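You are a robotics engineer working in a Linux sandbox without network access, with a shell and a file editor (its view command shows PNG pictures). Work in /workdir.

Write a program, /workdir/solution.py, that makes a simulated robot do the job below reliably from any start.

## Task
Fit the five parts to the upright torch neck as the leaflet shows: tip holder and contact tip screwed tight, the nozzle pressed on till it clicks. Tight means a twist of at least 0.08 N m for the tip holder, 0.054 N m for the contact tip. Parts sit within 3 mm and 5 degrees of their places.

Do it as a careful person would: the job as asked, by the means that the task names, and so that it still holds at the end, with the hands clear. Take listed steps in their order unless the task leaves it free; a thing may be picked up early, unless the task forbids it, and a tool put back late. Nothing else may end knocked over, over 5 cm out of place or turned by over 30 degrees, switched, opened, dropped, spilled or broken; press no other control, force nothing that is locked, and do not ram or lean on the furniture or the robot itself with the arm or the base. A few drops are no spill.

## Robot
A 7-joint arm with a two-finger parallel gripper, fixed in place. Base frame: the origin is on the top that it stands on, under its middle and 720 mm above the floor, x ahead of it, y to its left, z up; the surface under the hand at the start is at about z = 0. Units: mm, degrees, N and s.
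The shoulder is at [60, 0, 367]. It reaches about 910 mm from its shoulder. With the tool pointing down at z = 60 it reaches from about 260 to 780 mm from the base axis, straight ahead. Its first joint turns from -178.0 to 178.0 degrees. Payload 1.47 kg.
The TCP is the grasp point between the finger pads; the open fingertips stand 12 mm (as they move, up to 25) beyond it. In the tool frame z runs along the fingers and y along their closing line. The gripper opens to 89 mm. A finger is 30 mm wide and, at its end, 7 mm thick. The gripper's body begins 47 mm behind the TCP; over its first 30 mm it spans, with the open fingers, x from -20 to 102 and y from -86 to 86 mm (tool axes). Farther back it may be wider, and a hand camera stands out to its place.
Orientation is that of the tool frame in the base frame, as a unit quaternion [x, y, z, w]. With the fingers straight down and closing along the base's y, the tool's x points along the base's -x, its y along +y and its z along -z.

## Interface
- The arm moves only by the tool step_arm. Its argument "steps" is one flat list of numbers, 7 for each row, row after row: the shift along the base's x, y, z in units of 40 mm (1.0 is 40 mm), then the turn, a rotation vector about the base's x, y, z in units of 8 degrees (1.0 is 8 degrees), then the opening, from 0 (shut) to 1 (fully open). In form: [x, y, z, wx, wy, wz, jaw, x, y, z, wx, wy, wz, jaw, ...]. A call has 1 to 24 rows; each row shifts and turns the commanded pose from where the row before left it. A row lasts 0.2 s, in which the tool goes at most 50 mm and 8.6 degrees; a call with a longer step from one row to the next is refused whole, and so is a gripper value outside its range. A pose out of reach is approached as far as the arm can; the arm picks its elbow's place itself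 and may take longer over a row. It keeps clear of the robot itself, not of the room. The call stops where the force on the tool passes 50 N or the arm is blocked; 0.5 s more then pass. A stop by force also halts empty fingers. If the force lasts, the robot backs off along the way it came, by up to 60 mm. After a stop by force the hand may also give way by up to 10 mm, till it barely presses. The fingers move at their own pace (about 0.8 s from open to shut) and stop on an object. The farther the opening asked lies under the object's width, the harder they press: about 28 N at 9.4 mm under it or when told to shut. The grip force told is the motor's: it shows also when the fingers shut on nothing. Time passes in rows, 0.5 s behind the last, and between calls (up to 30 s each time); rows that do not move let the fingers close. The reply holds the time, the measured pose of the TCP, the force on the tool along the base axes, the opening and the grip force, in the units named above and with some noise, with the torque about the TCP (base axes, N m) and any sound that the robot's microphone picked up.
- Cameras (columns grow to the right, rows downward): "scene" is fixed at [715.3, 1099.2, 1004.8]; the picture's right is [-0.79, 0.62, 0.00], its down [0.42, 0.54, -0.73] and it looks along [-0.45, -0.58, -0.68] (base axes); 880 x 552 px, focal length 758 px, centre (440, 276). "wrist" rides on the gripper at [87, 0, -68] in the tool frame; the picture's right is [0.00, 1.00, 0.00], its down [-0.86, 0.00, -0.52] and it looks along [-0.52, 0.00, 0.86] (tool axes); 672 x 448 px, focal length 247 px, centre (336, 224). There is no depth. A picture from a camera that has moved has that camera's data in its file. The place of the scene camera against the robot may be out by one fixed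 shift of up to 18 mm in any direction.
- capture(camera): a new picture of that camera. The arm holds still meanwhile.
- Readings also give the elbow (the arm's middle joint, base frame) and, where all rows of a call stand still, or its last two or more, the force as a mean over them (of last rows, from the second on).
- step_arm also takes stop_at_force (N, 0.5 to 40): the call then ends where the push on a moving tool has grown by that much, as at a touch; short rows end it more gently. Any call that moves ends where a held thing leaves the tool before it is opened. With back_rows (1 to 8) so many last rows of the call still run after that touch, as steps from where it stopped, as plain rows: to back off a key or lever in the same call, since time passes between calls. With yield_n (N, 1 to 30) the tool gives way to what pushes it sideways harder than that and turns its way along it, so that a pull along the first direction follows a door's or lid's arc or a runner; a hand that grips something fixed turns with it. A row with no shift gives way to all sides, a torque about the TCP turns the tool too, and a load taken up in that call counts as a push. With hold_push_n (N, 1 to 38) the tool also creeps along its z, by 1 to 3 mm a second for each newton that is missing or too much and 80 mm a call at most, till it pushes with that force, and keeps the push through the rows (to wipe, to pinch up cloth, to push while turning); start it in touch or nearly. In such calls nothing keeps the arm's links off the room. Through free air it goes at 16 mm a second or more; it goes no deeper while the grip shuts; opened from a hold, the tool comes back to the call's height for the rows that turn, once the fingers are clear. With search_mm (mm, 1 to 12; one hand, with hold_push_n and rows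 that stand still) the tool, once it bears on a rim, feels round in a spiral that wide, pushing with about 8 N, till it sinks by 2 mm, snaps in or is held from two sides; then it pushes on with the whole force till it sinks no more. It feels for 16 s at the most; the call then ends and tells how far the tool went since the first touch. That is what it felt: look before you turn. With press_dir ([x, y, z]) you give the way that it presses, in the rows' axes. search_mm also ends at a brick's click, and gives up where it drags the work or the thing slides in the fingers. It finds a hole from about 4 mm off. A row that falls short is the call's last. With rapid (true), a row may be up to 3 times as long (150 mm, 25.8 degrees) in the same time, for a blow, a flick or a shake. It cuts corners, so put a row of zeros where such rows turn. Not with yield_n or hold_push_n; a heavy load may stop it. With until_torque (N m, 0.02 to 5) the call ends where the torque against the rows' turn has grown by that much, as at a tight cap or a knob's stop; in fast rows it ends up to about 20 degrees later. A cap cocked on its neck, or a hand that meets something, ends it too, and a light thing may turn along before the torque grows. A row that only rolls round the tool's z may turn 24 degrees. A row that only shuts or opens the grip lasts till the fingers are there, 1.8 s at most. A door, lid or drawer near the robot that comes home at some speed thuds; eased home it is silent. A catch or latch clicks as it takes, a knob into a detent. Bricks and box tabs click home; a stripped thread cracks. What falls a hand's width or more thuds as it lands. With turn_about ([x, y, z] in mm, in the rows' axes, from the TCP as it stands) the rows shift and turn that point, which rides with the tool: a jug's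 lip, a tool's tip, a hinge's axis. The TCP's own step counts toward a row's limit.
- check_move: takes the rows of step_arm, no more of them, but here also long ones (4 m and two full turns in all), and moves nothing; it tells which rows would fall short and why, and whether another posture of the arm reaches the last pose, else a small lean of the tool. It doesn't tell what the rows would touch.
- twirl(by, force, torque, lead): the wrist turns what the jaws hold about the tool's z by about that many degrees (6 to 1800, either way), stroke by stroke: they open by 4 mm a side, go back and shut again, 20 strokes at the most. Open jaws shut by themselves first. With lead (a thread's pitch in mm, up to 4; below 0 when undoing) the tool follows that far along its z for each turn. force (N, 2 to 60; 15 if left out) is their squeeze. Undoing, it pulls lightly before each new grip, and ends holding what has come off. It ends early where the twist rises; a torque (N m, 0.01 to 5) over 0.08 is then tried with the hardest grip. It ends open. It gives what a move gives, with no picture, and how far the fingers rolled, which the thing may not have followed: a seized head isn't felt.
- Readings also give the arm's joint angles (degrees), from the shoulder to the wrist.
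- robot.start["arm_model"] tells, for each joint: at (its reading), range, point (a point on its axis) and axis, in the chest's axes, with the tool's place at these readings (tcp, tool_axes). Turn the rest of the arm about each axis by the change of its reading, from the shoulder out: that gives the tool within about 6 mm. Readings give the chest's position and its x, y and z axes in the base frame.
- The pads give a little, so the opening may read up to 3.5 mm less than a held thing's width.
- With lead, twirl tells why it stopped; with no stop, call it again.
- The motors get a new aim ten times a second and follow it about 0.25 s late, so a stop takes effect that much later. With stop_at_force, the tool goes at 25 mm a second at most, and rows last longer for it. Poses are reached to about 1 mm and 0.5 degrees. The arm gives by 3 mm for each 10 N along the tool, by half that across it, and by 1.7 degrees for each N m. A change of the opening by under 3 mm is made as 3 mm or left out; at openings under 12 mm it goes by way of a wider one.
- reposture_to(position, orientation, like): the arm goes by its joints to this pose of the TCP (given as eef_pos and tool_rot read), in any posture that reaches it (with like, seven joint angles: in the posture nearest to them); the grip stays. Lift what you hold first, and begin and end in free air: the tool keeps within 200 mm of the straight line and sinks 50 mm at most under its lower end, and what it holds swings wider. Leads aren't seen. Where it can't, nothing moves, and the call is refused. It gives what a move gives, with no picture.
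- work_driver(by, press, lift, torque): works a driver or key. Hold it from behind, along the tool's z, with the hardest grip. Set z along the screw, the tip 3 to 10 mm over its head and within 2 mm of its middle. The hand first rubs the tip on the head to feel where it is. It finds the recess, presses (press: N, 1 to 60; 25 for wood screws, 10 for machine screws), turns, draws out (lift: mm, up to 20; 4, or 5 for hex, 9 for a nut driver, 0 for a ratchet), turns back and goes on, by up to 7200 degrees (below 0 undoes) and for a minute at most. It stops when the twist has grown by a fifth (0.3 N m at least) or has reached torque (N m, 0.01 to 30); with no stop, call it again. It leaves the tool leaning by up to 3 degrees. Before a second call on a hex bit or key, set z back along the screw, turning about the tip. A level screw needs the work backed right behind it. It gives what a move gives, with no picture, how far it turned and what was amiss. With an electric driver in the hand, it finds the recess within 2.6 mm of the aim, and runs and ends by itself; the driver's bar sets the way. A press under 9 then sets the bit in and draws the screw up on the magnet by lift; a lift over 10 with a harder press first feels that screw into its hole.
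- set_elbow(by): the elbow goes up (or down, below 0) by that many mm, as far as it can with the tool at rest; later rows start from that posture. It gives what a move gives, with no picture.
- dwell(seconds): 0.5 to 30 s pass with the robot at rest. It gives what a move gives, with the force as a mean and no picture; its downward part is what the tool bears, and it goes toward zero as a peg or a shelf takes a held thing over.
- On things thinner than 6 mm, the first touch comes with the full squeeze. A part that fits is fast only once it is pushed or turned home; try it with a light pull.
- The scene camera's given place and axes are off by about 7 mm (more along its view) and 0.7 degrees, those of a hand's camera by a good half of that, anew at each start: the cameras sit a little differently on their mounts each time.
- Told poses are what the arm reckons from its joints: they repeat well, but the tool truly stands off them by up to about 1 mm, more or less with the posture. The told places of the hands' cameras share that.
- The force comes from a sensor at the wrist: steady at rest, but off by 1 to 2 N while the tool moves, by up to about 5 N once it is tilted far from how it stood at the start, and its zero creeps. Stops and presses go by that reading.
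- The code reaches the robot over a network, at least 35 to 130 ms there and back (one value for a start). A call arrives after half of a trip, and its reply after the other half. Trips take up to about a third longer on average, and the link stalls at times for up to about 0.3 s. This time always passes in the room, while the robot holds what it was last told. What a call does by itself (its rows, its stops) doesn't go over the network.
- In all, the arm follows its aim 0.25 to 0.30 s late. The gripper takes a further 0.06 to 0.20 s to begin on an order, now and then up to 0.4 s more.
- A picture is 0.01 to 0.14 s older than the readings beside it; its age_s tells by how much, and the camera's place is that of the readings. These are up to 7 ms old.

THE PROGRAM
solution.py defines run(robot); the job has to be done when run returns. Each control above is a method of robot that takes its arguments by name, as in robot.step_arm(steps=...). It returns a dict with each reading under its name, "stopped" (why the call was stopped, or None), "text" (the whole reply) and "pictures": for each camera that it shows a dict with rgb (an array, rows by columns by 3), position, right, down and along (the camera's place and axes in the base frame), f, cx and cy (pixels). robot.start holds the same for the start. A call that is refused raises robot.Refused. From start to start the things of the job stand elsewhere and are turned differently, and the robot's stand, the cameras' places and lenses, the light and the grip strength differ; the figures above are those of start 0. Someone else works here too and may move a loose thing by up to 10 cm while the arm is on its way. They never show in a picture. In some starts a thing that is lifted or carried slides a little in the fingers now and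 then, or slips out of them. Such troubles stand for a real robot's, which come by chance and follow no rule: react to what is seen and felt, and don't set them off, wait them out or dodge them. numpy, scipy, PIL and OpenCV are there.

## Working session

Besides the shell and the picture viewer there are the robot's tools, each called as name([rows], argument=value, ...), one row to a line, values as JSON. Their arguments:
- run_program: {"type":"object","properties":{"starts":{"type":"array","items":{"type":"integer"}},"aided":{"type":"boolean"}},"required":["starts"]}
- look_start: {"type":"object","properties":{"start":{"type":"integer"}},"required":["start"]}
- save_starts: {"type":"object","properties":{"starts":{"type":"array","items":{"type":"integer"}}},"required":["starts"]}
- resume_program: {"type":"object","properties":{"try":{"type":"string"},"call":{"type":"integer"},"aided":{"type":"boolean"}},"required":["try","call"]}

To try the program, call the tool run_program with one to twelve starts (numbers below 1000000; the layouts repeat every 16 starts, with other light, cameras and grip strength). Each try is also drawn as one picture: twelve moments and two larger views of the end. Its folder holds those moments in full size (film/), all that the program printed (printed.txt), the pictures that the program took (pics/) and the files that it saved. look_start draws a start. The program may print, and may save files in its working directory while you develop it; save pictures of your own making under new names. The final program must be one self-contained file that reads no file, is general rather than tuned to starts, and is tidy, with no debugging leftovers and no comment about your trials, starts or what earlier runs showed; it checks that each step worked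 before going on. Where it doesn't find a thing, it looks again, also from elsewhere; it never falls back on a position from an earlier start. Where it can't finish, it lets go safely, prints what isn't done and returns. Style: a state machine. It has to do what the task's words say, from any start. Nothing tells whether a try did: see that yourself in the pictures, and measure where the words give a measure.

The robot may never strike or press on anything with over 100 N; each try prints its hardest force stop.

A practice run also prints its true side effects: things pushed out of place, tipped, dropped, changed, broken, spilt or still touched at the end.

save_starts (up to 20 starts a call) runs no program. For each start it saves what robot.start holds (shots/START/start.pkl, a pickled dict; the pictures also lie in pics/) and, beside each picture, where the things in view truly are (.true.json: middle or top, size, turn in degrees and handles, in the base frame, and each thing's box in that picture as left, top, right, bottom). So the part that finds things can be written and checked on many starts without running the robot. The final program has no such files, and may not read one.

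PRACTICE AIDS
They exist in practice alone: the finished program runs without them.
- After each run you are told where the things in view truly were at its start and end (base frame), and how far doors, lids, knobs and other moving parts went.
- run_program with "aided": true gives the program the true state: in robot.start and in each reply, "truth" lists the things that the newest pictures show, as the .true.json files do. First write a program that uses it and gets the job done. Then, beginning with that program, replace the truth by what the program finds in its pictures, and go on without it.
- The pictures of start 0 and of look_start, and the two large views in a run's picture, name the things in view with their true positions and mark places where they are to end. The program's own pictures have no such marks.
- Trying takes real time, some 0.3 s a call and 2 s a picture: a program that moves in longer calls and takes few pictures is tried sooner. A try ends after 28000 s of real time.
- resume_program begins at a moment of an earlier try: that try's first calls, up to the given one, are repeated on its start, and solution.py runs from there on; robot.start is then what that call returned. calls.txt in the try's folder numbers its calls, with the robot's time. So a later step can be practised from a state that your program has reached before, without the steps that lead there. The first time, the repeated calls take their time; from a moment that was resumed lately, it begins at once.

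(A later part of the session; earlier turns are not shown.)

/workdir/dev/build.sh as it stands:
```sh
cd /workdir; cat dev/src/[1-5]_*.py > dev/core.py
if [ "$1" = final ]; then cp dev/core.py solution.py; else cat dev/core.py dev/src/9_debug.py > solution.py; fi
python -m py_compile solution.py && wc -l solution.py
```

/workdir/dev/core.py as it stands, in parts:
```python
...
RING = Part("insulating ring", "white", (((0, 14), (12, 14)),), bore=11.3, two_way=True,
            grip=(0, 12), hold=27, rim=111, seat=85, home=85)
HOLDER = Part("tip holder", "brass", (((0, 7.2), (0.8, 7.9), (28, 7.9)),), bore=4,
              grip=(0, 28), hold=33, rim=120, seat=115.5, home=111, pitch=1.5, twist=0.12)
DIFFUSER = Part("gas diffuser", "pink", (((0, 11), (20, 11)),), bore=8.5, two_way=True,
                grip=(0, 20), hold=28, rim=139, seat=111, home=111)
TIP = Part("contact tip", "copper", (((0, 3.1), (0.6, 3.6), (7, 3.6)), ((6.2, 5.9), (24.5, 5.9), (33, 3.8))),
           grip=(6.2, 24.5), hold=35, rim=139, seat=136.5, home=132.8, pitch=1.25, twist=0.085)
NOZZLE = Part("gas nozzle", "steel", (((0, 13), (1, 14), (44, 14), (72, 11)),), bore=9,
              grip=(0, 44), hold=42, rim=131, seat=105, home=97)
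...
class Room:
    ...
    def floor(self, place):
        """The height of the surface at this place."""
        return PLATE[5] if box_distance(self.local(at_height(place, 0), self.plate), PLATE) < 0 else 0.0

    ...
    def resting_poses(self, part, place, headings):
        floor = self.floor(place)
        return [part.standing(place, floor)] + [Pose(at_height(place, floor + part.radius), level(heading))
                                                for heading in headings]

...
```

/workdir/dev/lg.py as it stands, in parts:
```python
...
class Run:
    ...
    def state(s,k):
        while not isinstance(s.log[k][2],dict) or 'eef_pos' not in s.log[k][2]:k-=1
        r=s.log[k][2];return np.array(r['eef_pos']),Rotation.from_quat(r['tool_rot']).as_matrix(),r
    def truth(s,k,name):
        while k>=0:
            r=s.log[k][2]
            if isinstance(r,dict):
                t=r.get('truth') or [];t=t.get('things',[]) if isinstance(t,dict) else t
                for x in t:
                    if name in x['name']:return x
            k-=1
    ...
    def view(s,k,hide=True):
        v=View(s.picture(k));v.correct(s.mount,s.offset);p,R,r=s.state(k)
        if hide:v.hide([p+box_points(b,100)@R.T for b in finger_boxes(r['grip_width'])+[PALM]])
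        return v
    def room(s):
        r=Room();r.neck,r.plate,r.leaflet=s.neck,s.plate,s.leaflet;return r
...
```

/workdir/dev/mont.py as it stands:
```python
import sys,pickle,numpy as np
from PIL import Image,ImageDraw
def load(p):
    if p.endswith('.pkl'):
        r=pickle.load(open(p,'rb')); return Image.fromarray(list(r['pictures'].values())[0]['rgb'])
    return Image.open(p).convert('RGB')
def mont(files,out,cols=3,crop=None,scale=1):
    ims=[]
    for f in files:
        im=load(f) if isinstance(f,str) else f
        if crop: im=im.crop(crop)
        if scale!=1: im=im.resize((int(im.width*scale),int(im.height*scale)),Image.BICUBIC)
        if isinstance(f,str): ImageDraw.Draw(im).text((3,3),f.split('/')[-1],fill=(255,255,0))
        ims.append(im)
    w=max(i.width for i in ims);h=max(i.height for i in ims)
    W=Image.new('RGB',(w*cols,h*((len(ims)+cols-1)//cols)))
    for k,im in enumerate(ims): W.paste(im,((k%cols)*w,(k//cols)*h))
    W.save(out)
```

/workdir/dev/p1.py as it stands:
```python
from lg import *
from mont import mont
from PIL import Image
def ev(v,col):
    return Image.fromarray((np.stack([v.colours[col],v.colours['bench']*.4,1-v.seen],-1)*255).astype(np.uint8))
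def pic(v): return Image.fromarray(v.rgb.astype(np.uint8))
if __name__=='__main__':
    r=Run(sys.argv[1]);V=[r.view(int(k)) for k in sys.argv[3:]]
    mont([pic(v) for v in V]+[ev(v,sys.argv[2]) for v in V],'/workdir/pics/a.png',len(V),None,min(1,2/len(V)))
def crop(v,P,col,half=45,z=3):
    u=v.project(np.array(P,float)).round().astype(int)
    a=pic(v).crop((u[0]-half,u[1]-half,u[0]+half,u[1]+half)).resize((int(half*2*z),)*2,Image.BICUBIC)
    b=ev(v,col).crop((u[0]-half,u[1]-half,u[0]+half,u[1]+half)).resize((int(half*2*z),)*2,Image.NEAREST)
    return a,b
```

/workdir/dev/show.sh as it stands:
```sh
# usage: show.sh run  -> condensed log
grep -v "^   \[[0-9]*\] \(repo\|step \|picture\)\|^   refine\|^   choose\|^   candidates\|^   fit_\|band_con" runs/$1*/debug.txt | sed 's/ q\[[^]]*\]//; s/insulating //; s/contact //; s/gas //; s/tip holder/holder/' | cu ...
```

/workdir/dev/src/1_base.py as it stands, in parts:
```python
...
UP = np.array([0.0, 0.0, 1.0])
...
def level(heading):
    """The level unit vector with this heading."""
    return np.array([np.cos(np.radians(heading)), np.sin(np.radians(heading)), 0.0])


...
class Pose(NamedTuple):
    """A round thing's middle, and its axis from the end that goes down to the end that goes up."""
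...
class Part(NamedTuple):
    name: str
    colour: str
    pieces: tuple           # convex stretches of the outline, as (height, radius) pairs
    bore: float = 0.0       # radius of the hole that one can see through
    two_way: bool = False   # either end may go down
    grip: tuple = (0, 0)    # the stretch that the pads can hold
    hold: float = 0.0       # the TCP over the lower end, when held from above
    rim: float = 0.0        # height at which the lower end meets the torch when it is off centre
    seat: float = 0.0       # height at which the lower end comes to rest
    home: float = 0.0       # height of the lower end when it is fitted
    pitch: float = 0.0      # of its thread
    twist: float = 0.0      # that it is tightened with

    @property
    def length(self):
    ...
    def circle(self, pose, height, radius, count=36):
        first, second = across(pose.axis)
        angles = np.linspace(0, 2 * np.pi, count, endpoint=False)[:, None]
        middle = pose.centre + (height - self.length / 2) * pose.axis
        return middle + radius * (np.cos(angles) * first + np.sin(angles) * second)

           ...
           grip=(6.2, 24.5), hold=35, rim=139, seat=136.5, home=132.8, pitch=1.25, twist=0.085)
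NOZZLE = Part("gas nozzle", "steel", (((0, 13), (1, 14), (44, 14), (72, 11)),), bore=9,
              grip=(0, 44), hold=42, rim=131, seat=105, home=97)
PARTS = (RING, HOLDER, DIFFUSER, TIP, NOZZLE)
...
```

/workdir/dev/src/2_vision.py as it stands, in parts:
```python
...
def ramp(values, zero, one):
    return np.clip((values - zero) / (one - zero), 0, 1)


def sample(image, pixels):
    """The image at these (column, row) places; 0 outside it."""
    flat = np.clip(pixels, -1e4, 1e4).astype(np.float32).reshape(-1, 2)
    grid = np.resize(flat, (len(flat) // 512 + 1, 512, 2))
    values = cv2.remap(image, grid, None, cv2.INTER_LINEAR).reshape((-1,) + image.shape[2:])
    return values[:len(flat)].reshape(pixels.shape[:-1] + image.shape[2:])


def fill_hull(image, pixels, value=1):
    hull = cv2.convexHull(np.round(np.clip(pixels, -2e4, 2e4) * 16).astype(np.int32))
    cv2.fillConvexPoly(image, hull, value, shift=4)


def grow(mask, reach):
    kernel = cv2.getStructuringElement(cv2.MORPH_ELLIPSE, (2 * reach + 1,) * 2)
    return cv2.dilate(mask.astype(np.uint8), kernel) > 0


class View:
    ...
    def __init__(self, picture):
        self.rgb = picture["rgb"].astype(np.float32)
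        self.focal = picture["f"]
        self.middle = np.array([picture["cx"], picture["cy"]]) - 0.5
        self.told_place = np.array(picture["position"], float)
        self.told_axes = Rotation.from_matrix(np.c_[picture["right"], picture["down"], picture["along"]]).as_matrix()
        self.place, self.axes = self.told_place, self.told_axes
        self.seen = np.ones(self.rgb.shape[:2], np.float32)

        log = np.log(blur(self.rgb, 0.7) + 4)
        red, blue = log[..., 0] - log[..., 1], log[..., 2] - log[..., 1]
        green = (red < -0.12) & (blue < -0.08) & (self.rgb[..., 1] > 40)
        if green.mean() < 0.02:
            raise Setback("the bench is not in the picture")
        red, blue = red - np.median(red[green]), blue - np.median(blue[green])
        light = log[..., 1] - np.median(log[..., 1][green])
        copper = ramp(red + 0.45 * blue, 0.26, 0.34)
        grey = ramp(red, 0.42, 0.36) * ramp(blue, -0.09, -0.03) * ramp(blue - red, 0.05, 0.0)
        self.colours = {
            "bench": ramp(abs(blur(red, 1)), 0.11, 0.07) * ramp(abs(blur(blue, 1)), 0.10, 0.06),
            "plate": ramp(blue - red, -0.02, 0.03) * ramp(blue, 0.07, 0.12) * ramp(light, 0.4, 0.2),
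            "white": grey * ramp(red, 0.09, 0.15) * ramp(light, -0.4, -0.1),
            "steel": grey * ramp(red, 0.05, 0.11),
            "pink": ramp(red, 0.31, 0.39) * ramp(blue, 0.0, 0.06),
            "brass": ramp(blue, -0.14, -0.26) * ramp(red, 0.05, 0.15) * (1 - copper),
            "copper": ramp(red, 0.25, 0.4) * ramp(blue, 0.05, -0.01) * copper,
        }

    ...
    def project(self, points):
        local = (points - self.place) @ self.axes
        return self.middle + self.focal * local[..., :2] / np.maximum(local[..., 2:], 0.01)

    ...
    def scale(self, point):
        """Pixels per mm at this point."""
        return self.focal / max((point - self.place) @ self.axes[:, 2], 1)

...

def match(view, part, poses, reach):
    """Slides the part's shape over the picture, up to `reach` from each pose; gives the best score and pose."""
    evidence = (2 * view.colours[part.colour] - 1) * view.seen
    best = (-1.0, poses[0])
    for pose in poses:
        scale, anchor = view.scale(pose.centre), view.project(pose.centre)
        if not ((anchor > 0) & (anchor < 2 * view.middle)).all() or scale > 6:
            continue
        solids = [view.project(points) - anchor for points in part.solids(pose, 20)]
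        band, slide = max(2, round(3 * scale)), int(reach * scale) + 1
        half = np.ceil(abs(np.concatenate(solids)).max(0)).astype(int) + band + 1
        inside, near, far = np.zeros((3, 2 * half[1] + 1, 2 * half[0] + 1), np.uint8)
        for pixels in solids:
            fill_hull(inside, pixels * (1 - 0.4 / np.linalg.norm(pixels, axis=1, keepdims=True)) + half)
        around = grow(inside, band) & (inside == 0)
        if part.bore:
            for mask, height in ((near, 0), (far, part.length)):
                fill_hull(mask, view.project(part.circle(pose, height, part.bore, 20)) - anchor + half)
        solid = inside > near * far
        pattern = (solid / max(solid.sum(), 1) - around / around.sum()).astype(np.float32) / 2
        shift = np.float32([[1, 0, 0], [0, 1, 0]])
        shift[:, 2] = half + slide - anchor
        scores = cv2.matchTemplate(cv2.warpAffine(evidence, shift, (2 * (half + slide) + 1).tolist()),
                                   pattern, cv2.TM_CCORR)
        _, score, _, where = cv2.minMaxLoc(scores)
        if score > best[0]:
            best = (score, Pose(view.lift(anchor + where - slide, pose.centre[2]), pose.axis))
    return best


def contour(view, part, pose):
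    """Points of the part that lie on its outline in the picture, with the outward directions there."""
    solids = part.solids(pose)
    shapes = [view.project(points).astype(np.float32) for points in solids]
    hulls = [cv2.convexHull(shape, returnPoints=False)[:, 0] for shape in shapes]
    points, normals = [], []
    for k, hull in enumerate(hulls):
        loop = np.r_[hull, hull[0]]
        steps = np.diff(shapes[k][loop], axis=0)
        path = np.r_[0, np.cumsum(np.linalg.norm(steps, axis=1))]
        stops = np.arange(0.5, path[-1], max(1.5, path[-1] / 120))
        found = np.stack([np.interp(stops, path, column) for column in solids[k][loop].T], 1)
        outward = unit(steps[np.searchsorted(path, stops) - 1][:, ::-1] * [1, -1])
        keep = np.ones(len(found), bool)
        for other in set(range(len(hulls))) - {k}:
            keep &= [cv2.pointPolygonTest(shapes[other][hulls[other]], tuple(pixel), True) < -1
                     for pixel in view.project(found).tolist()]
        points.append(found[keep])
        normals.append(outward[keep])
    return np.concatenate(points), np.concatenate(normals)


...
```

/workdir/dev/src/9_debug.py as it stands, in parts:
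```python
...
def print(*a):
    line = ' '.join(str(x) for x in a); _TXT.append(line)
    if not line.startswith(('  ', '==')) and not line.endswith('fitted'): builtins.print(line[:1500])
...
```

View /workdir/pics/a.png

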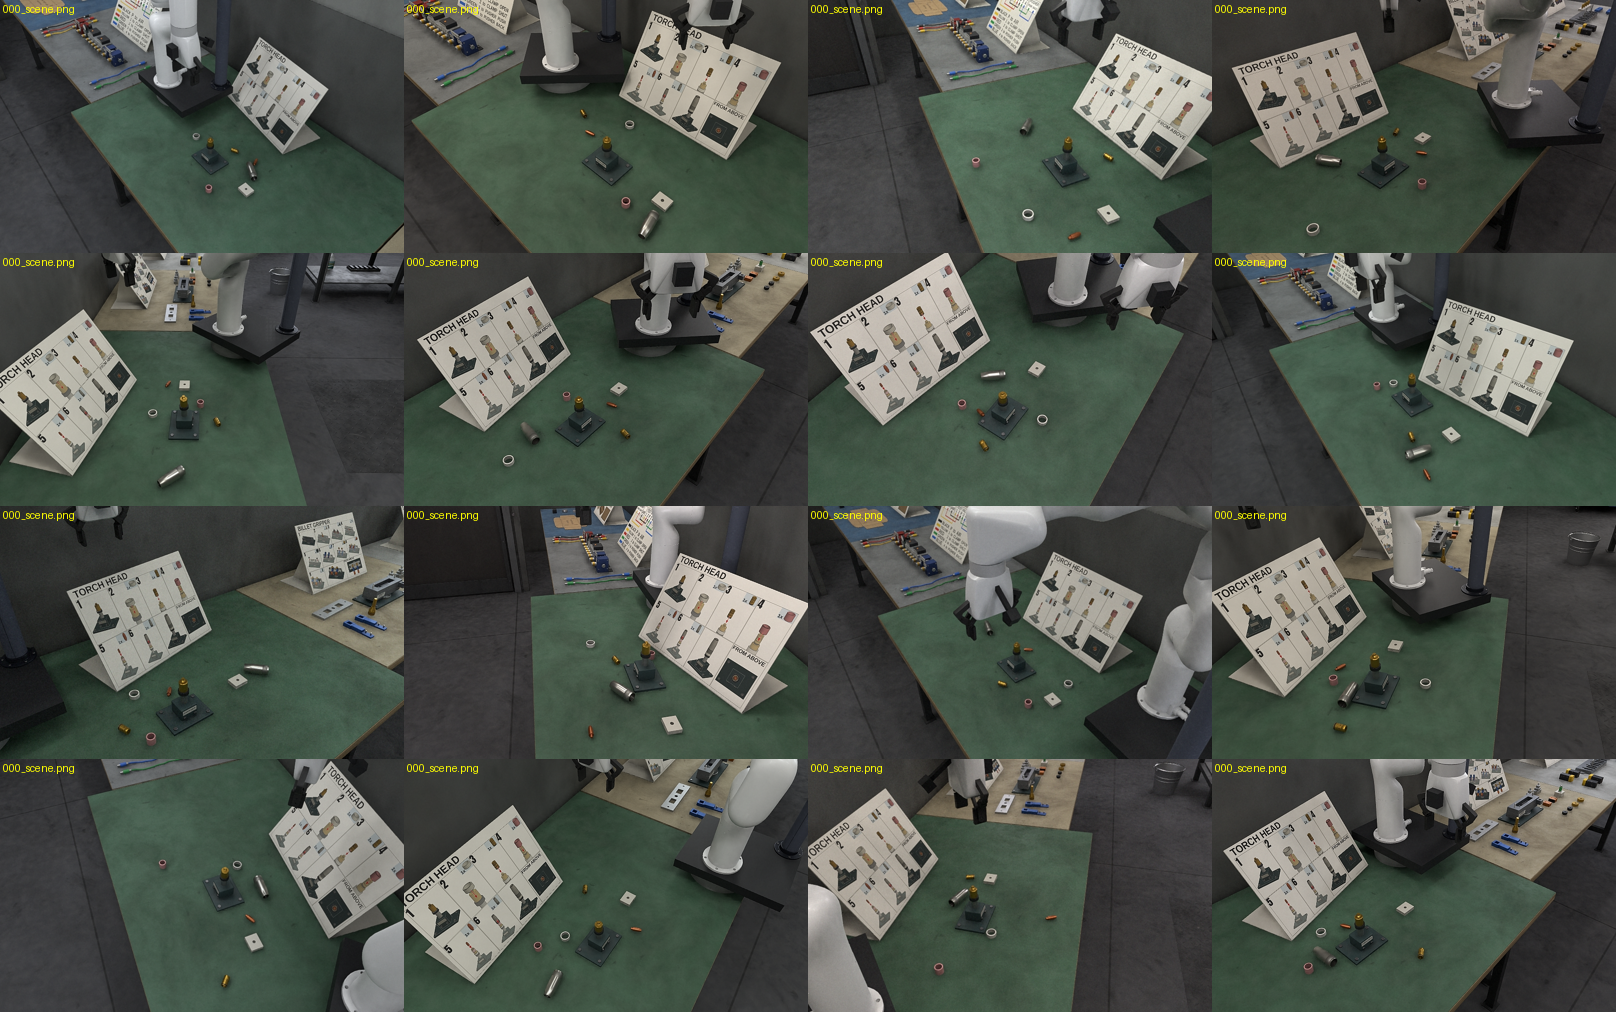

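```bash
cd /workdir/dev; cat > slides2.py <<'E'
from lg import *
for d in sorted(glob.glob('/workdir/runs/'+sys.argv[1])):
    try:r=Run(os.path.basename(d))
    except Exception as e: continue
    cur=None
    for k,(n,a,rep) in enumerate(r.log):
        if n=='capture' or not isinstance(rep,dict) or k==0:continue
        held=rep['grip_force']>10 and rep['grip_width']>5
        p,R,_=r.state(k)
        if held:
            if cur is None:
                near=min(('ring','holder','diffuser','contact','nozzle'),key=lambda x:np.linalg.norm(np.array((r.truth(k,x) or {'centre':[9e9]*3})['centre'])-p));cur=[near,k,[]]
            t=r.truth(k,cur[0]);cur[2].append(np.r_[k,(np.array(t['centre'])-p)@R,t['tilt'],np.degrees(np.arccos(np.clip(-R[2,2],-1,1))),bool(rep['stopped'])])
        elif cur:
            v=np.array(cur[2]);g=np.argmax(v[:,6]>0) if (v[:,6]>0).any() else len(v);v=v[:max(g,1)]
            tl=v[:,4]+v[:,5] if v[0,4]>45 and v[0,5]>10 else v[:,4]
            if abs(v[:,1:4]-v[0,1:4]).max()>2.2 or (v[0,5]<3 and abs(v[:,4]-v[0,4]).max()>2):
                print(os.path.basename(d),cur[0]);print(v[:,:6].T.round(0).astype(int))
            cur=None
E
python slides2.py '01[67]*'; sh show.sh 2>/dev/null; cd ..; sh dev/show.sh 017_start2 200 | awk '/== slip_on tip/{f=1} f' | head -24
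```

```text
017_start2 contact
[[352 354 355 356 357 358 360 361 362 363]
 [  0   1   0   0   0   1   1   1   0   0]
 [  1   1   0   0   0   0   0   0   0   1]
 [ 18  19  20  21  20  20  20  20  20  21]
 [  0   0   0   0   0   0   0   0   0   0]
 [  0   0   0   0   0   0   0   0   0   0]]
017_start4 ring
[[51 53 54 55 56 57 58 60 61]
 [ 0  0  0  0  0  0  0  0  0]
 [ 0  0  0  0  0 -1 -1 -1 -1]
 [21 21 21 21 17 18 17 18 17]
 [ 0  0  0  0  0  0  0  0  0]
 [ 0  0  0  0  0  0  0  0  0]]
017_start4 nozzle
[[308 310 311 312 313]
 [ 13  14  13  13  13]
 [  0   0   0   0   0]
 [ 12  11  14  14  13]
 [ 90  90  95  95  95]
 [  0   0   0   0   0]]
017_start5 diffuser
[[193 195 196 197 198 199 200 202 203 204 205]
 [  0  -1  -1  -1   0  -1   0   0   0   0   0]
 [  0   0   0   0  -1  -1  -1   0   0   0  -1]
 [ 18  18  18  15  16  15  16  15  16  15  16]
 [  0   0   0   0   0   0   0   0   0   0   0]
 [  0   0   0   0   0   0   0   0   0   0   0]]
017_start5 contact
[[276 278 279 280 281 282 284 285 286 287]
 [ -1   0  -1  -1  -1  -1  -1  -1  -1  -1]
 [  0   0   0   0   0   0   0   0  -1   0]
 [ 18  19  21  21  21  20  20  20  20  20]
 [  0   0   0   0   0   0   0   0   0   0]
 [  0   0   0   0   0   0   0   0   0   0]]
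017_start6 holder
[[162 164 165 167 168 169 170]
 [ -3  -3  -3  -2  -1  -1  -1]
 [ -2  -2  -1   0   1   1   1]
 [ 22  21  21  21  22  21  22]
 [ 90  90  90  95   0   0   0]
 [ 18  18  18  39  72  72  72]]
017_start8 nozzle
[[517 519 520 521 522 523]
 [  6   6   3   3   3   3]
 [  0   0   0   0   0   0]
 [ 13  14  15  15  15  15]
 [ 90  90   1   1   1   1]
 [ 18  18  72  72  72  72]]
== slip_on tip held P([ 0.35 -0.   18.9 ] az-0.0 el-89.9) truth ([435.0, 252.0, 164.0], 0)
   [363] stepG t586.7 [433.4,252.3,177.9] F[0.3,0.0,0.2] w12.0    
   [364] stepG t588.8 [434.6,252.4,175.0] F[0.1,-1.4,0.4] w12.0   TOUCH 
   [366] stepG t597.8 [434.6,251.5,173.3] F[-0.4,0.1,0.9] w12.0   TOUCH 
   [371] stepG t602.8 [433.9,252.5,177.0] F[0.0,0.1,-0.2] w12.0    
   [372] stepG t604.9 [434.5,252.0,173.5] F[0.5,-0.2,0.1] w12.0   TOUCH 
   [374] stepG t613.0 [434.4,251.7,173.4] F[0.5,-0.1,0.8] w12.0   TOUCH 
   [379] stepG t618.0 [433.6,252.4,177.7] F[0.2,0.1,-0.1] w12.0    
   [380] stepG t620.0 [434.4,252.1,173.8] F[0.9,-0.4,0.6] w12.0   TOUCH 
   [382] stepG t628.6 [434.3,251.8,173.7] F[0.1,0.4,0.8] w12.0   TOUCH 
tip: it does not go onto the torch
== recover tip held P([ 0.35 -0.   18.9 ] az-0.0 el-89.9) truth ([435.0, 252.0, 160.0], 0)
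== move_aside tip held P([ 0.35 -0.   18.9 ] az-0.0 el-89.9) truth ([434.0, 251.0, 186.0], 0)
   [389] stepG t638.8 [362.3,376.1,42.6] F[0.1,0.0,-0.2] w12.0    
   [390] stepG t641.3 [362.4,376.0,38.9] F[-0.3,0.1,0.7] w12.0   TOUCH 
== inspect tip held None truth ([363.0, 376.0, 17.0], 0)
   identify (0.89 P([362.58 376.74  16.5 ] az0.0 el90.0) 1.58) 0.0s
== take tip held None truth ([363.0, 376.0, 17.0], 0)
   [404] stepG t658.4 [363.1,376.6,41.7] F[-0.4,-0.2,0.3] w30.0    
   [405] stepG t660.8 [363.0,376.9,35.6] F[-0.3,-0.1,0.3] w30.0    
== carry_to_torch tip held P([-0.16 -0.   19.2 ] az-0.0 el-90.0) truth ([363.0, 376.0, 61.0], 0)
== slip_on tip held P([-0.16 -0.   19.2 ] az-0.0 el-90.0) truth ([434.0, 252.0, 165.0], 0)
   [415] stepG t670.1 [434.5,252.4,178.1] F[-0.1,-0.2,0.4] w12.0    
   [416] stepG t672.8 [435.1,252.2,171.9] F[1.2,0.4,-0.4] w12.0   TOUCH 
```

```bash
cd /workdir/dev; cat > held.py <<'E'
from p1 import *
import re
KEY={'ring':RING,'holder':HOLDER,'diffuser':DIFFUSER,'contact':TIP,'nozzle':NOZZLE}
def held_views(pattern):
    for d in sorted(glob.glob('/workdir/runs/'+pattern)):
        try:r=Run(os.path.basename(d))
        except Exception: continue
        for k in r.caps:
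            p,R,rep=r.state(k)
            if rep['grip_force']>10 and rep['grip_width']>5:
                n=min(KEY,key=lambda x:np.linalg.norm(np.array((r.truth(k,x) or {'centre':[9e9]*3})['centre'])-p))
                yield r,k,n,p,R,r.truth(k,n)
if __name__=='__main__':
    C=[]
    for r,k,n,p,R,t in held_views('01[6]*'):
        if t['tilt']<30:
            v=r.view(k,False);C.append(crop(v,t['centre'],KEY[n].colour,60,2))
    C=C[:10]
    mont([c[0] for c in C[:5]]+[c[1] for c in C[:5]]+[c[0] for c in C[5:]]+[c[1] for c in C[5:]],'/workdir/pics/a.png',5)
E
python held.py
```

```text
Traceback (most recent call last):
  File "/workdir/dev/held.py", line 19, in <module>
    mont([c[0] for c in C[:5]]+[c[1] for c in C[:5]]+[c[0] for c in C[5:]]+[c[1] for c in C[5:]],'/workdir/pics/a.png',5)
    ~~~~^^^^^^^^^^^^^^^^^^^^^^^^^^^^^^^^^^^^^^^^^^^^^^^^^^^^^^^^^^^^^^^^^^^^^^^^^^^^^^^^^^^^^^^^^^^^^^^^^^^^^^^^^^^^^^^^^
  File "/workdir/dev/mont.py", line 15, in mont
    w=max(i.width for i in ims);h=max(i.height for i in ims)
ValueError: max() iterable argument is empty
```

View /workdir/pics/a.png

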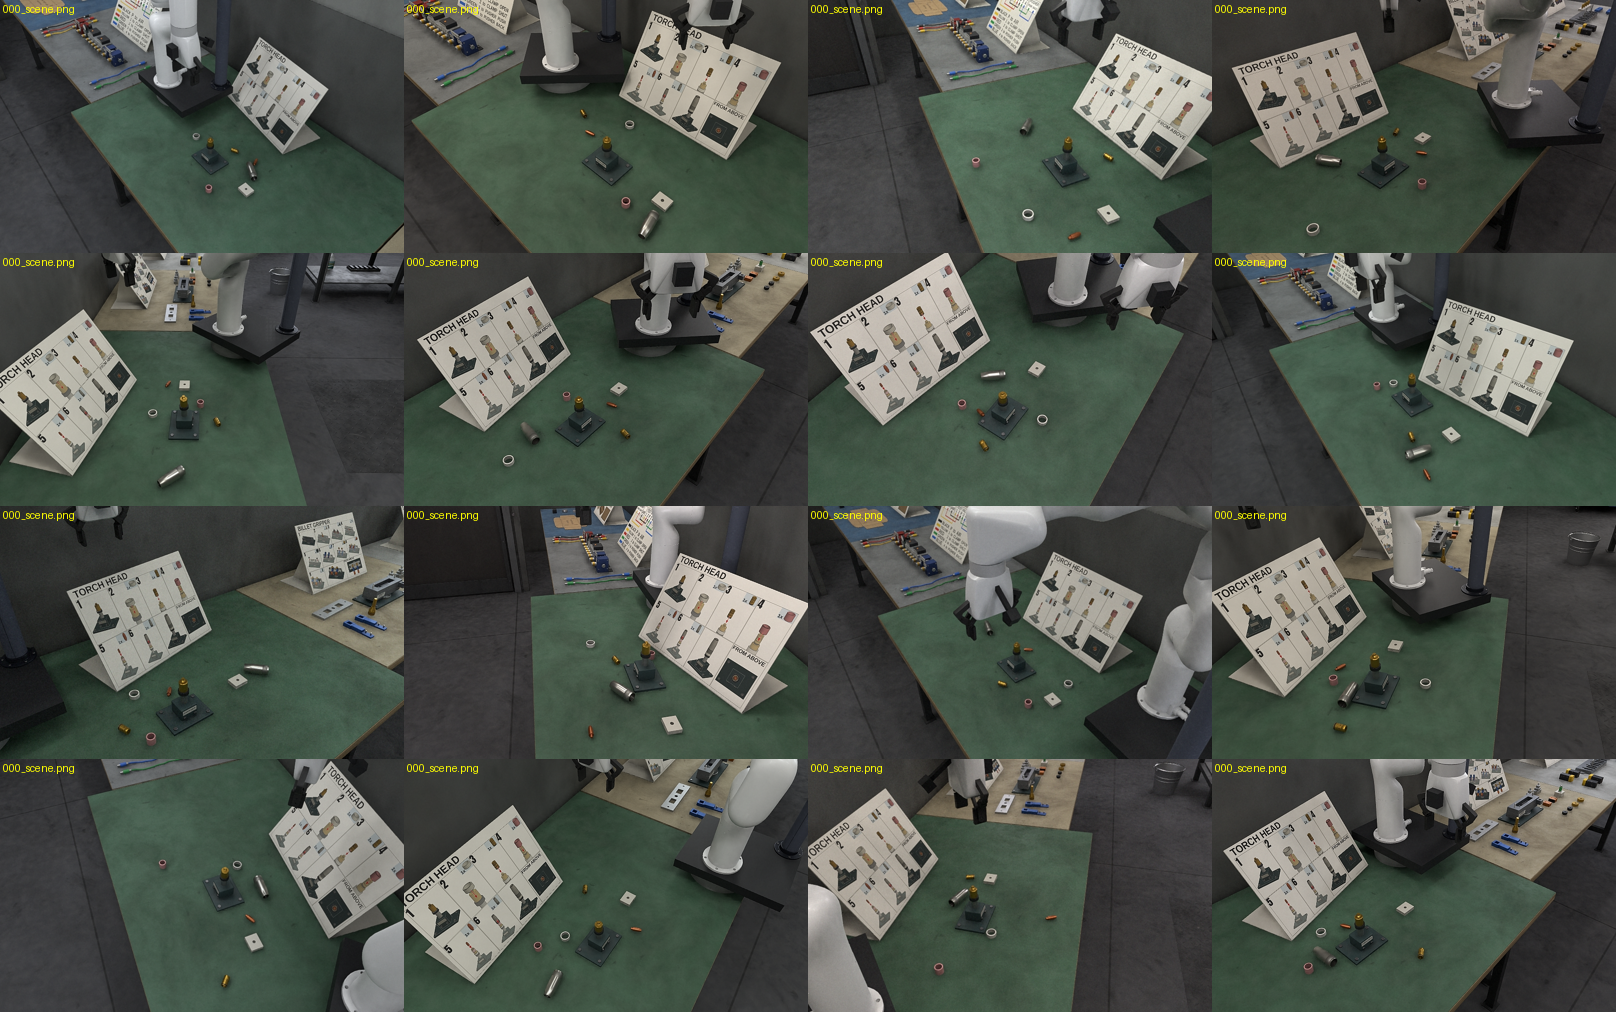

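```bash
cd /workdir/dev; sed -i "s/'01\[6\]\*'/'017_start4'/; s/C=C\[:10\]/C=C[:12]/; s/:5\]/:6]/g; s/\[5:\]/[6:]/g; s/a.png',5/a.png',6/" held.py; python held.py && echo ok
```

```text
ok
```

View /workdir/pics/a.png

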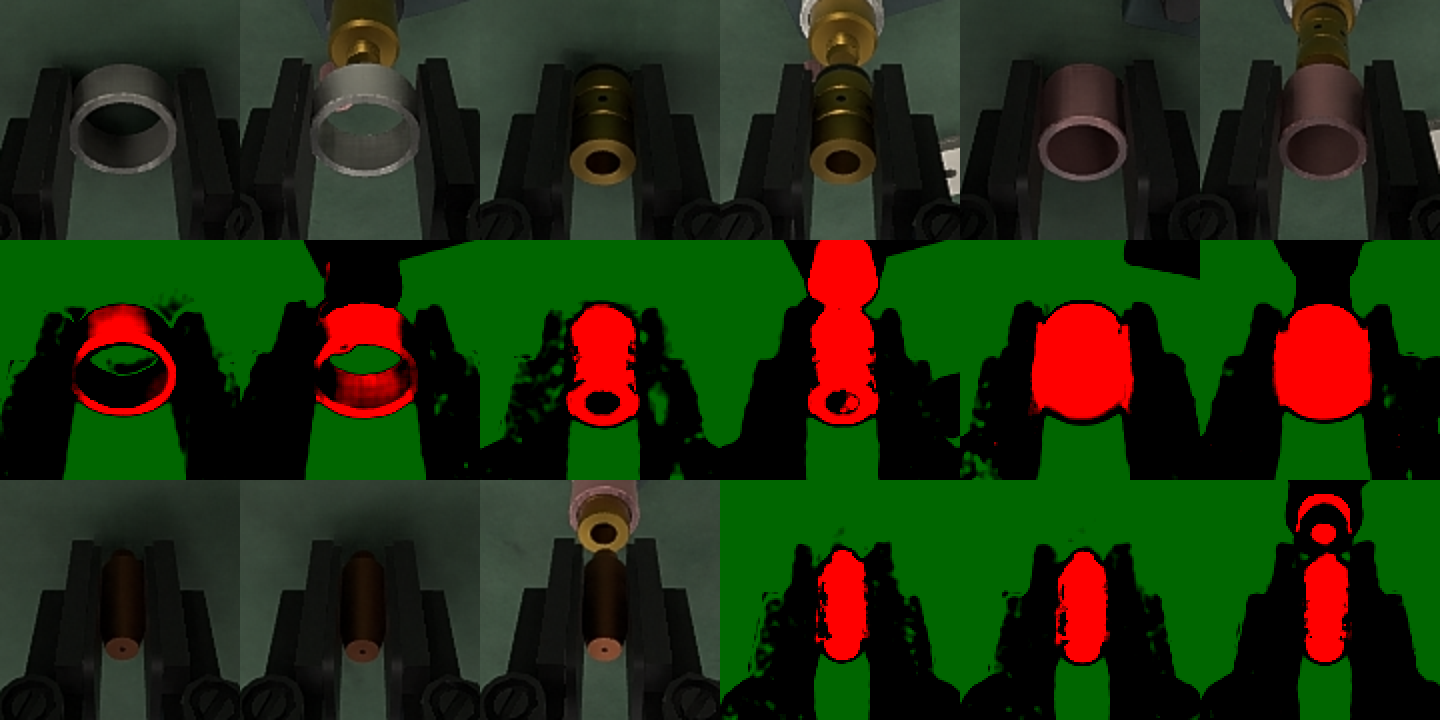

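```bash
cd /workdir/dev; python - <<'E'
from lg import *
for d in sorted(glob.glob('/workdir/runs/01[67]*')):
    try:r=Run(os.path.basename(d))
    except Exception: continue
    for k,(n,a,rep) in enumerate(r.log):
        if 'search_mm' in a or (n=='twirl' and 'start4' in d):
            print(os.path.basename(d),k,a.get('search_mm'),rep['eef_pos'],rep['stopped'],'|',[x[:200] for x in rep['text'].split('\n')[10:] if not x.startswith(('chest','joints allow'))])
E
cd ..; sh dev/show.sh 017_start5 200 | awk '/== search nozzle/{f=1} f' | grep -v stepG | head -30;  sh dev/show.sh 017_start7 200 | grep -B12 -A6 "no longer"
```

```text
017_start2 365 3.0 [434.3, 251.5, 173.3] stopped in row 3: it sank and bears again, or is held from two sides; the commanded pose is now the measured one | ['the tool went since the first touch: [-0.4, -1.1, 0.0]', 'stopped in row 3: it sank and bears again, or is held from two sides; the commanded pose is now the measured one']
017_start2 373 5.0 [434.4, 251.7, 173.4] stopped in row 3: it sank and bears again, or is held from two sides; the commanded pose is now the measured one | ['the tool went since the first touch: [-0.1, -0.3, -0.1]', 'stopped in row 3: it sank and bears again, or is held from two sides; the commanded pose is now the measured one']
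017_start2 381 7.0 [434.3, 251.8, 173.7] stopped in row 3: it sank and bears again, or is held from two sides; the commanded pose is now the measured one | ['the tool went since the first touch: [-0.1, -0.3, -0.1]', 'stopped in row 3: it sank and bears again, or is held from two sides; the commanded pose is now the measured one']
017_start4 63 3.0 [482.7, 202.1, 109.5] stopped in row 3: it sank and bears again, or is held from two sides; the commanded pose is now the measured one | ['the tool went since the first touch: [-0.7, -0.8, 0.0]', 'stopped in row 3: it sank and bears again, or is held from two sides; the commanded pose is now the measured one']
017_start4 129 None [483.2, 202.5, 144.3] the twist at the wrist rose to the torque asked for | ['fingers rolled: 1051.0', 'strokes: 8', 'stopped: the twist at the wrist rose to the torque asked for']
017_start4 275 None [483.1, 203.1, 166.4] None | ['fingers rolled: 1030.0', 'strokes: 7']
017_start4 276 None [482.7, 202.2, 165.8] the twist at the wrist rose to the torque asked for | ['fingers rolled: 31.0', 'strokes: 2', 'stopped: the twist at the wrist rose to the torque asked for']
017_start5 207 3.0 [415.2, -271.3, 136.6] stopped in row 3: it sank and bears again, or is held from two sides; the commanded pose is now the measured one | ['the tool went since the first touch: [-1.3, -0.4, -28.2]', 'stopped in row 3: it sank and bears again, or is held from two sides; the commanded pose is now the measured one']
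017_start5 289 3.0 [414.9, -271.3, 172.9] None | ['the tool went since the first touch: [-0.6, 0.2, -0.3]']
017_start6 110 3.0 [412.3, -268.7, 153.7] None | ['the tool went since the first touch: [-2.8, 1.1, 0.0]']
017_start6 118 5.0 [420.0, -271.5, 153.5] None | ['the tool went since the first touch: [4.8, -1.7, 0.0]']
017_start6 126 7.0 [419.2, -272.6, 153.3] None | ['the tool went since the first touch: [4.6, -3.6, 0.0]']
017_start8 328 3.0 [252.0, 464.7, 170.6] stopped in row 3: it sank and bears again, or is held from two sides; the commanded pose is now the measured one | ['the tool went since the first touch: [-0.1, -0.5, 0.0]', 'stopped in row 3: it sank and bears again, or is held from two sides; the commanded pose is now the measured one']
== search nozzle held None truth ([437.0, -413.0, 14.0], 90)
== inspect nozzle held None truth ([437.0, -413.0, 14.0], 90)
   identify (0.45 P([ 287.24 -151.7    14.  ] az-45.1 el0.0) 0.38) 0.1s
   identify (0.45 P([ 283.31 -151.09   36.  ] az0.0 el90.0) 1.28) 0.1s
   identify (0.42 P([ 281.63 -157.3    14.  ] az-44.9 el0.0) 1.23) 0.1s
== inspect nozzle held None truth ([437.0, -413.0, 14.0], 90)
nozzle: not found
== recover nozzle held None truth ([437.0, -413.0, 14.0], 90)
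== search nozzle held None truth ([437.0, -413.0, 14.0], 90)
== inspect nozzle held None truth ([437.0, -413.0, 14.0], 90)
== inspect nozzle held None truth ([437.0, -413.0, 14.0], 90)
== inspect nozzle held None truth ([437.0, -413.0, 14.0], 90)
== inspect nozzle held None truth ([437.0, -413.0, 14.0], 90)
nozzle: not found
== recover nozzle held None truth ([437.0, -413.0, 14.0], 90)
== search nozzle held None truth ([437.0, -413.0, 14.0], 90)
== inspect nozzle held None truth ([437.0, -413.0, 14.0], 90)
   identify (0.33 P([  2.9  -99.59  14.  ] az179.5 el0.0) 0.43) 0.1s
== inspect nozzle held None truth ([437.0, -413.0, 14.0], 90)
   identify (0.36 P([ -3.38 -99.26  14.  ] az-2.2 el0.0) 0.16) 0.1s
   identify (0.34 P([  21.19 -128.44   14.  ] az-177.7 el0.0) 0.38) 0.1s
== inspect nozzle held None truth ([437.0, -413.0, 14.0], 90)
   identify (0.36 P([  1.65 -99.23  14.  ] az-177.7 el0.0) 0.81) 0.1s
nozzle: a swing was cut short (the arm was blocked (forearm on something outside); the commanded pose is now the measured one)
== recover nozzle held None truth ([437.0, -413.0, 14.0], 90)
== search nozzle held None truth ([437.0, -413.0, 14.0], 90)
nozzle: a swing was cut short (the arm was blocked (hand on something outside); the commanded pose is now the measured one)
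== recover nozzle held None truth ([437.0, -413.0, 14.0], 90)
== search nozzle held None truth ([437.0, -413.0, 14.0], 90)
== inspect nozzle held None truth ([437.0, -413.0, 14.0], 90)
== carry_to_torch ring held P([-0.14 -0.   20.7 ] az-180.0 el-89.9) truth ([206.0, 304.0, 52.0], 0)
== slip_on ring held P([-0.14 -0.   20.7 ] az-180.0 el-89.9) truth ([202.0, 415.0, 136.0], 0)
   [80] stepG t96.1 [202.2,414.9,140.8] F[-0.1,0.0,0.2] w27.9    
   [81] stepG t101.5 [202.1,414.6,121.2] F[0.2,-0.2,0.2] w27.9    
   [82] stepG t105.3 [202.3,415.4,111.9] F[0.0,-0.3,0.4] w27.9   TOUCH 
== release ring held P([-0.14 -0.   20.7 ] az-180.0 el-89.9) truth ([202.0, 415.0, 91.0], 0)
== confirm ring held None truth ([202.0, 415.0, 91.0], 0)
ring: fitted
== search holder held None truth ([294.0, 545.0, 8.0], 90)
== inspect holder held None truth ([294.0, 545.0, 8.0], 90)
   identify (0.86 P([294.01 545.86   7.9 ] az-108.2 el0.0) 4.47) 0.1s
== take holder held None truth ([294.0, 545.0, 8.0], 90)
holder: it is no longer where it was
== recover holder held None truth ([209.0, 526.0, 8.0], 90)
== search holder held None truth ([209.0, 526.0, 8.0], 90)
== inspect holder held None truth ([209.0, 526.0, 8.0], 90)
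   identify (0.87 P([208.9  525.86   7.9 ] az76.4 el0.0) 3.92) 0.0s
== take holder held None truth ([209.0, 526.0, 8.0], 90)
   [131] stepG t170.5 [210.7,534.3,36.1] F[-0.4,0.1,0.1] w34.1    
```

```bash
cd /workdir; awk '/== search gas nozzle/{f=1} f' runs/017_start5/debug.txt | grep "picture\|candid" | head -8 | cut -c1-250; cd dev; python - <<'E'
from p1 import *
r=Run('017_start5')
ks=[k for k in r.caps if k>298][:4]
print(ks)
C=[crop(r.view(k),[437,-413,14],'steel',40,3) for k in ks]
ks=[k for k in r.caps if 465<k<481][-2:]
C+=[crop(r.view(k),[437,-413,14],'steel',80,1.5) for k in ks]
mont([c[0] for c in C]+[c[1] for c in C],'/workdir/pics/a.png',6)
E
```

```text
   [303] picture 65
   [306] picture 66
   [309] picture 67
   [312] picture 68
   candidates ((0.47 P([ 286.98 -143.78   36.  ] az0.0 el90.0)) (0.30 P([95.74 39.35 14.  ] az120.0 el0.0)) (0.26 P([ 57.8  -89.15  14.  ] az30.0 el0.0)) (0.23 P([93.32 43.59 14.  ] az120.0 el0.0)) (0.23 P([ 57.44 -89.06  14.  ] az30.0 el0.0)) (0.23 
   [316] picture 69
   [321] picture 70
   [326] picture 71
[300, 303, 306, 309]
```

View /workdir/pics/a.png

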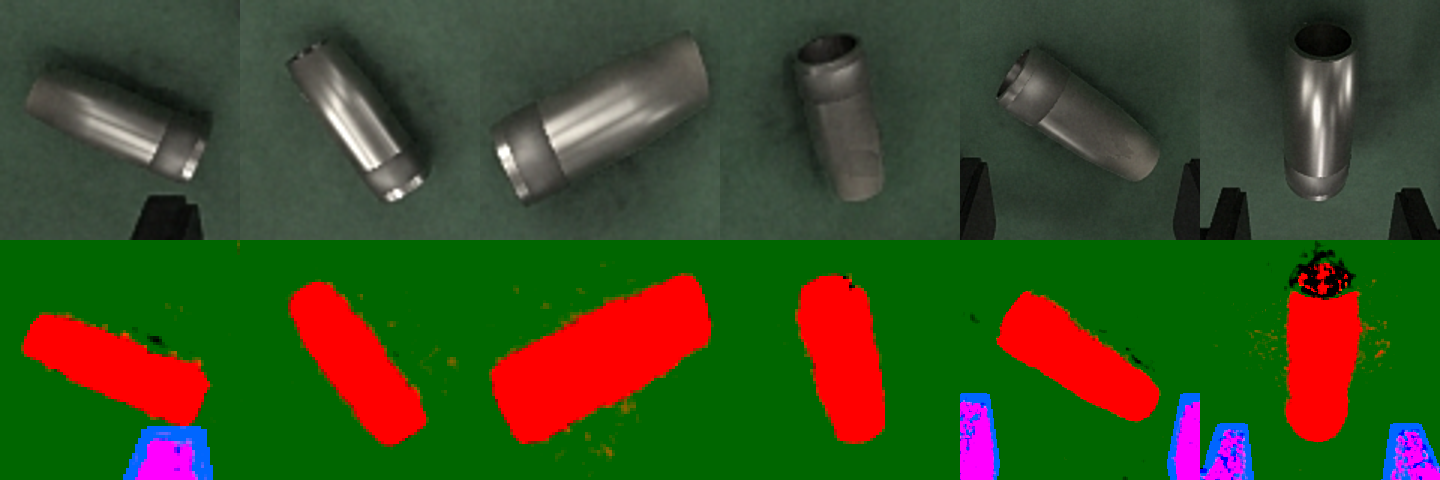

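```bash
cd /workdir; cat runs/016_start0/printed.txt | awk '/== press/{f=1} f' | cut -c1-200 | head -30; grep -il "press" runs/01[3-5]*/printed.txt; tail -5 runs/016_start0/calls.txt
```

```text
== press gas nozzle held P([ 0.12 -0.    5.8 ] az-180.0 el-89.9) truth ([152.0, 415.0, 143.0], 0)
   [352] step t716.1 [152.1,415.1,148.8] F[0.0,0.7,0.2] w44.1 q[75,10,3,138,-1,32,1]    
   [353] step t717.4 [151.9,414.9,216.2] F[0.7,0.5,-0.2] w44.1 q[74,1,4,136,0,43,1]    
   [354] step t718.4 [151.9,414.9,215.9] F[0.6,0.7,-0.1] w44.1 q[74,1,4,136,0,43,1]    
   [355] step t720.3 [151.9,414.9,215.9] F[0.6,0.6,-0.1] w0.0 q[74,1,4,136,0,43,1]    
   [356] stepG t725.0 [151.8,414.8,202.5] F[0.2,0.6,-0.2] w0.0 q[74,3,4,136,0,41,1]   TOUCH 
   [357] step t726.3 [152.3,415.3,202.2] F[0.1,0.6,3.3] w0.0 q[74,3,4,136,0,41,1]    
   [358] step t727.6 [152.8,415.5,201.7] F[0.3,0.1,6.8] w0.0 q[74,3,4,136,0,41,1]    
   [359] step t728.8 [152.0,415.3,199.2] F[0.3,0.5,6.4] w0.0 q[74,3,4,137,0,40,1]    
   [360] step t730.1 [152.1,415.2,199.0] F[0.0,-0.2,10.6] w0.0 q[74,3,4,137,0,40,1]    
   [361] step t731.3 [152.2,415.6,198.4] F[-0.2,-0.9,13.8] w0.0 q[74,3,4,137,0,40,1]    
   [362] step t732.6 [152.4,416.1,197.9] F[-0.2,-1.3,17.6] w0.0 q[74,3,4,137,0,40,1]    
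   [363] step t733.8 [152.7,416.3,197.5] F[-0.6,-1.9,20.5] w0.0 q[74,3,4,137,0,40,1]    
   [364] step t735.0 [152.7,414.7,193.3] F[0.3,1.0,0.4] w0.0 q[74,4,4,137,0,39,1]    ['heard: snap', 'stops so far: 1, the hardest at 50 N', 'stopped in row 3: the force on the tool passed its limit a
   [365] step t736.0 [152.3,414.7,195.1] F[0.6,0.9,-0.1] w0.0 q[74,3,4,137,0,39,1]    ['stops so far: 1, the hardest at 50 N']
   [366] step t737.1 [151.4,414.5,213.8] F[0.3,1.2,-0.2] w0.0 q[73,1,4,136,0,42,1]    ['stops so far: 1, the hardest at 50 N']
== confirm gas nozzle held None truth ([152.0, 415.0, 133.0], 0)
   [367] step t738.9 [151.4,414.5,213.7] F[0.2,1.3,-0.1] w59.5 q[73,1,4,136,0,42,1]    ['stops so far: 1, the hardest at 50 N']
   [368] picture 67
gas nozzle: fitted
== finish  held None truth None
   [369] step t740.5 [151.4,415.2,299.5] F[0.4,0.9,-0.2] w59.5 q[72,-7,5,129,1,57,0]    ['stops so far: 1, the hardest at 50 N']
All five parts are fitted.
END [152.05 414.86   0.  ] [-1.79 -1.45 -0.89 -0.01  0.44 -0.42] [-0.06  1.38 -0.  ] cpu 20 left []
360 736.0 s step_arm
361 737.1 s step_arm
362 738.9 s step_arm
363 739.0 s capture
364 740.5 s step_arm
```

```bash
cd /workdir; cp -r dev/src dev/src_v1; python - <<'E'
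import re
p='/workdir/dev/src/2_vision.py';s=open(p).read()
a=s.index('def match(view, part, poses, reach):');b=s.index('def contour(')
s=s[:a]+'''def templates(view, part, pose):
    """Masks, centred on the part's middle, of where its colour is to be seen and of a band around it."""
    anchor = view.project(pose.centre)
    solids = [view.project(points) - anchor for points in part.solids(pose, 20)]
    band = max(2, round(3.5 * view.scale(pose.centre)))
    half = np.ceil(abs(np.concatenate(solids)).max(0)).astype(int) + band + 2
    inside, lower, upper = np.zeros((3, 2 * half[1] + 1, 2 * half[0] + 1), np.uint8)
    for pixels in solids:
        fill_hull(inside, pixels * (1 - 0.4 / np.linalg.norm(pixels, axis=1, keepdims=True)) + half)
    around = grow(inside, band + 1) & ~grow(inside, 1)
    if part.mirrors and not pose.lying:
        top = part.length * pose.upright
        fill_hull(upper, view.project(part.circle(pose, top, part.bore + 1.5, 20)) - anchor + half)
        return upper > 0, around
    if part.bore:
        for mask, height in ((lower, 0), (upper, part.length)):
            fill_hull(mask, view.project(part.circle(pose, height, part.bore, 20)) - anchor + half)
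    return inside > lower * upper, around


def likeness(view, part, pose, places):
    """How much the picture looks like the part, moved to each of the places, and how much of it would be seen."""
    if not 0.1 < view.scale(pose.centre) < 6 or abs(view.project(pose.centre) / view.middle - 1).max() > 1:
        return np.zeros((2, len(places)))
    solid, around = templates(view, part, pose)
    half, pixels = np.array(solid.shape[::-1]) // 2, view.project(places)
    corner = np.floor(pixels.min(0))
    shift = np.c_[np.eye(2), half - corner]
    size = (np.ceil(pixels.max(0)) - corner + 2 * half + 2).astype(int).tolist()
    seen = cv2.warpAffine(view.seen, shift, size)
    colour = cv2.warpAffine(view.colours[part.colour], shift, size) * seen
    within, beside, visible = (sample(cv2.matchTemplate(image, mask / np.float32(max(mask.sum(), 1)), cv2.TM_CCORR),
                                      pixels - corner)
                               for image, mask in ((colour, solid), (colour, around), (seen, solid | around)))
    within, beside = np.clip([within, beside] / np.maximum(visible, 0.01), 0, 1)
    return np.array([np.sqrt(within) * (1 - beside), ramp(visible, 0.4, 0.9)])


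def match(views, part, poses, reach):
    """Slides the part over the bench, up to `reach` from each pose; gives the score and pose that suit all views best."""
    ticks = np.linspace(-reach, reach, 2 * min(round(reach / 0.7), 20) + 1)
    shifts = np.stack(np.meshgrid(ticks, ticks, [0.0]), -1).reshape(-1, 3)
    best = (0.0, poses[0])
    for pose in poses:
        fits, weights = np.stack([likeness(view, part, pose, pose.centre + shifts) for view in views], 1)
        scores = ((fits * weights).sum(0) / np.maximum(weights.sum(0), min(len(views), 2) * 0.8)) ** 2
        if scores.max() > best[0]:
            best = (float(scores.max()), Pose(pose.centre + shifts[scores.argmax()], pose.axis))
    return best


'''+s[b:]
s=s.replace('''            "steel": grey * ramp(red, 0.05, 0.11),
''','''            "steel": np.maximum(grey * ramp(red, 0.05, 0.11), ramp(light, -1.1, -1.4)),
''')
open(p,'w').write(s)
p='/workdir/dev/src/1_base.py';s=open(p).read()
s=s.replace('''    two_way: bool = False   # either end may go down
''','''    two_way: bool = False   # either end may go down
    mirrors: bool = False   # when it stands, its side takes on the bench's colour
''')
s=s.replace('''(72, 11)),), bore=9,
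''','''(72, 11)),), bore=9, mirrors=True,
''')
open(p,'w').write(s)
E
sh dev/build.sh; cat > dev/ev1.py <<'E'
"""close-view scores for true parts and decoys"""
from p1 import *
import collections,time
KEY={'ring':RING,'holder':HOLDER,'diffuser':DIFFUSER,'contact':TIP,'nozzle':NOZZLE}
def tpose(t):
    if t['tilt']<20: return Pose(np.array(t['centre'],float),UP)
    return Pose(np.array(t['centre'],float),level(t['yaw']-90))
if __name__=='__main__':
  S=collections.defaultdict(list)
  for d in sorted(glob.glob('/workdir/runs/'+sys.argv[1])):
    r=Run(os.path.basename(d));room=r.room()
    for k in r.caps[9:70]:
        p,R,rep=r.state(k)
        if p[2]>200 or rep['grip_force']>10: continue
        v=None
        for n,part in KEY.items():
            t=r.truth(k,n)
            if not t or not 0<t['centre'][2]<45 or np.linalg.norm(np.array(t['centre'])-p)>130: continue
            v=v or r.view(k);pose=tpose(t)
            if abs(v.project(pose.centre)/v.middle-1).max()>.8 or sample(v.seen,v.project(pose.centre)[None])[0]<1: continue
            S[n+('L' if pose.lying else 'S')].append(match([v],part,[pose],3)[0])
            if n=='ring': S['ring-steel'].append(match([v],part._replace(colour='steel'),[pose],3)[0])
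            if n=='nozzle':
                for c in ('white','steel'):S['ring on nozzle '+c].append(match([v],RING._replace(colour=c),room.resting_poses(RING,pose.centre,range(0,180,15)),30)[0])
  for n in sorted(S):print(n,len(S[n]),np.round(np.percentile(S[n],[0,10,50,90,100]),2).tolist())
E
cd dev; time python ev1.py '017*'
```

```text
1499 solution.py
contactL 26 [0.17, 0.25, 0.27, 0.39, 0.4]
contactS 12 [0.78, 0.83, 0.88, 0.92, 0.93]
diffuserS 44 [0.74, 0.93, 0.96, 0.97, 0.99]
holderL 34 [0.31, 0.32, 0.89, 0.92, 0.94]
holderS 16 [0.87, 0.87, 0.91, 0.95, 0.96]
nozzleL 55 [0.06, 0.2, 0.21, 0.23, 0.83]
nozzleS 4 [0.97, 0.97, 0.98, 0.99, 0.99]
ring on nozzle steel 59 [0.35, 0.41, 0.45, 0.49, 0.52]
ring on nozzle white 59 [0.28, 0.42, 0.48, 0.52, 0.55]
ring-steel 15 [0.74, 0.81, 0.88, 0.93, 0.95]
ringS 15 [0.59, 0.69, 0.82, 0.91, 0.93]
real	0m9.064s
user	0m8.318s
sys	0m0.883s
```

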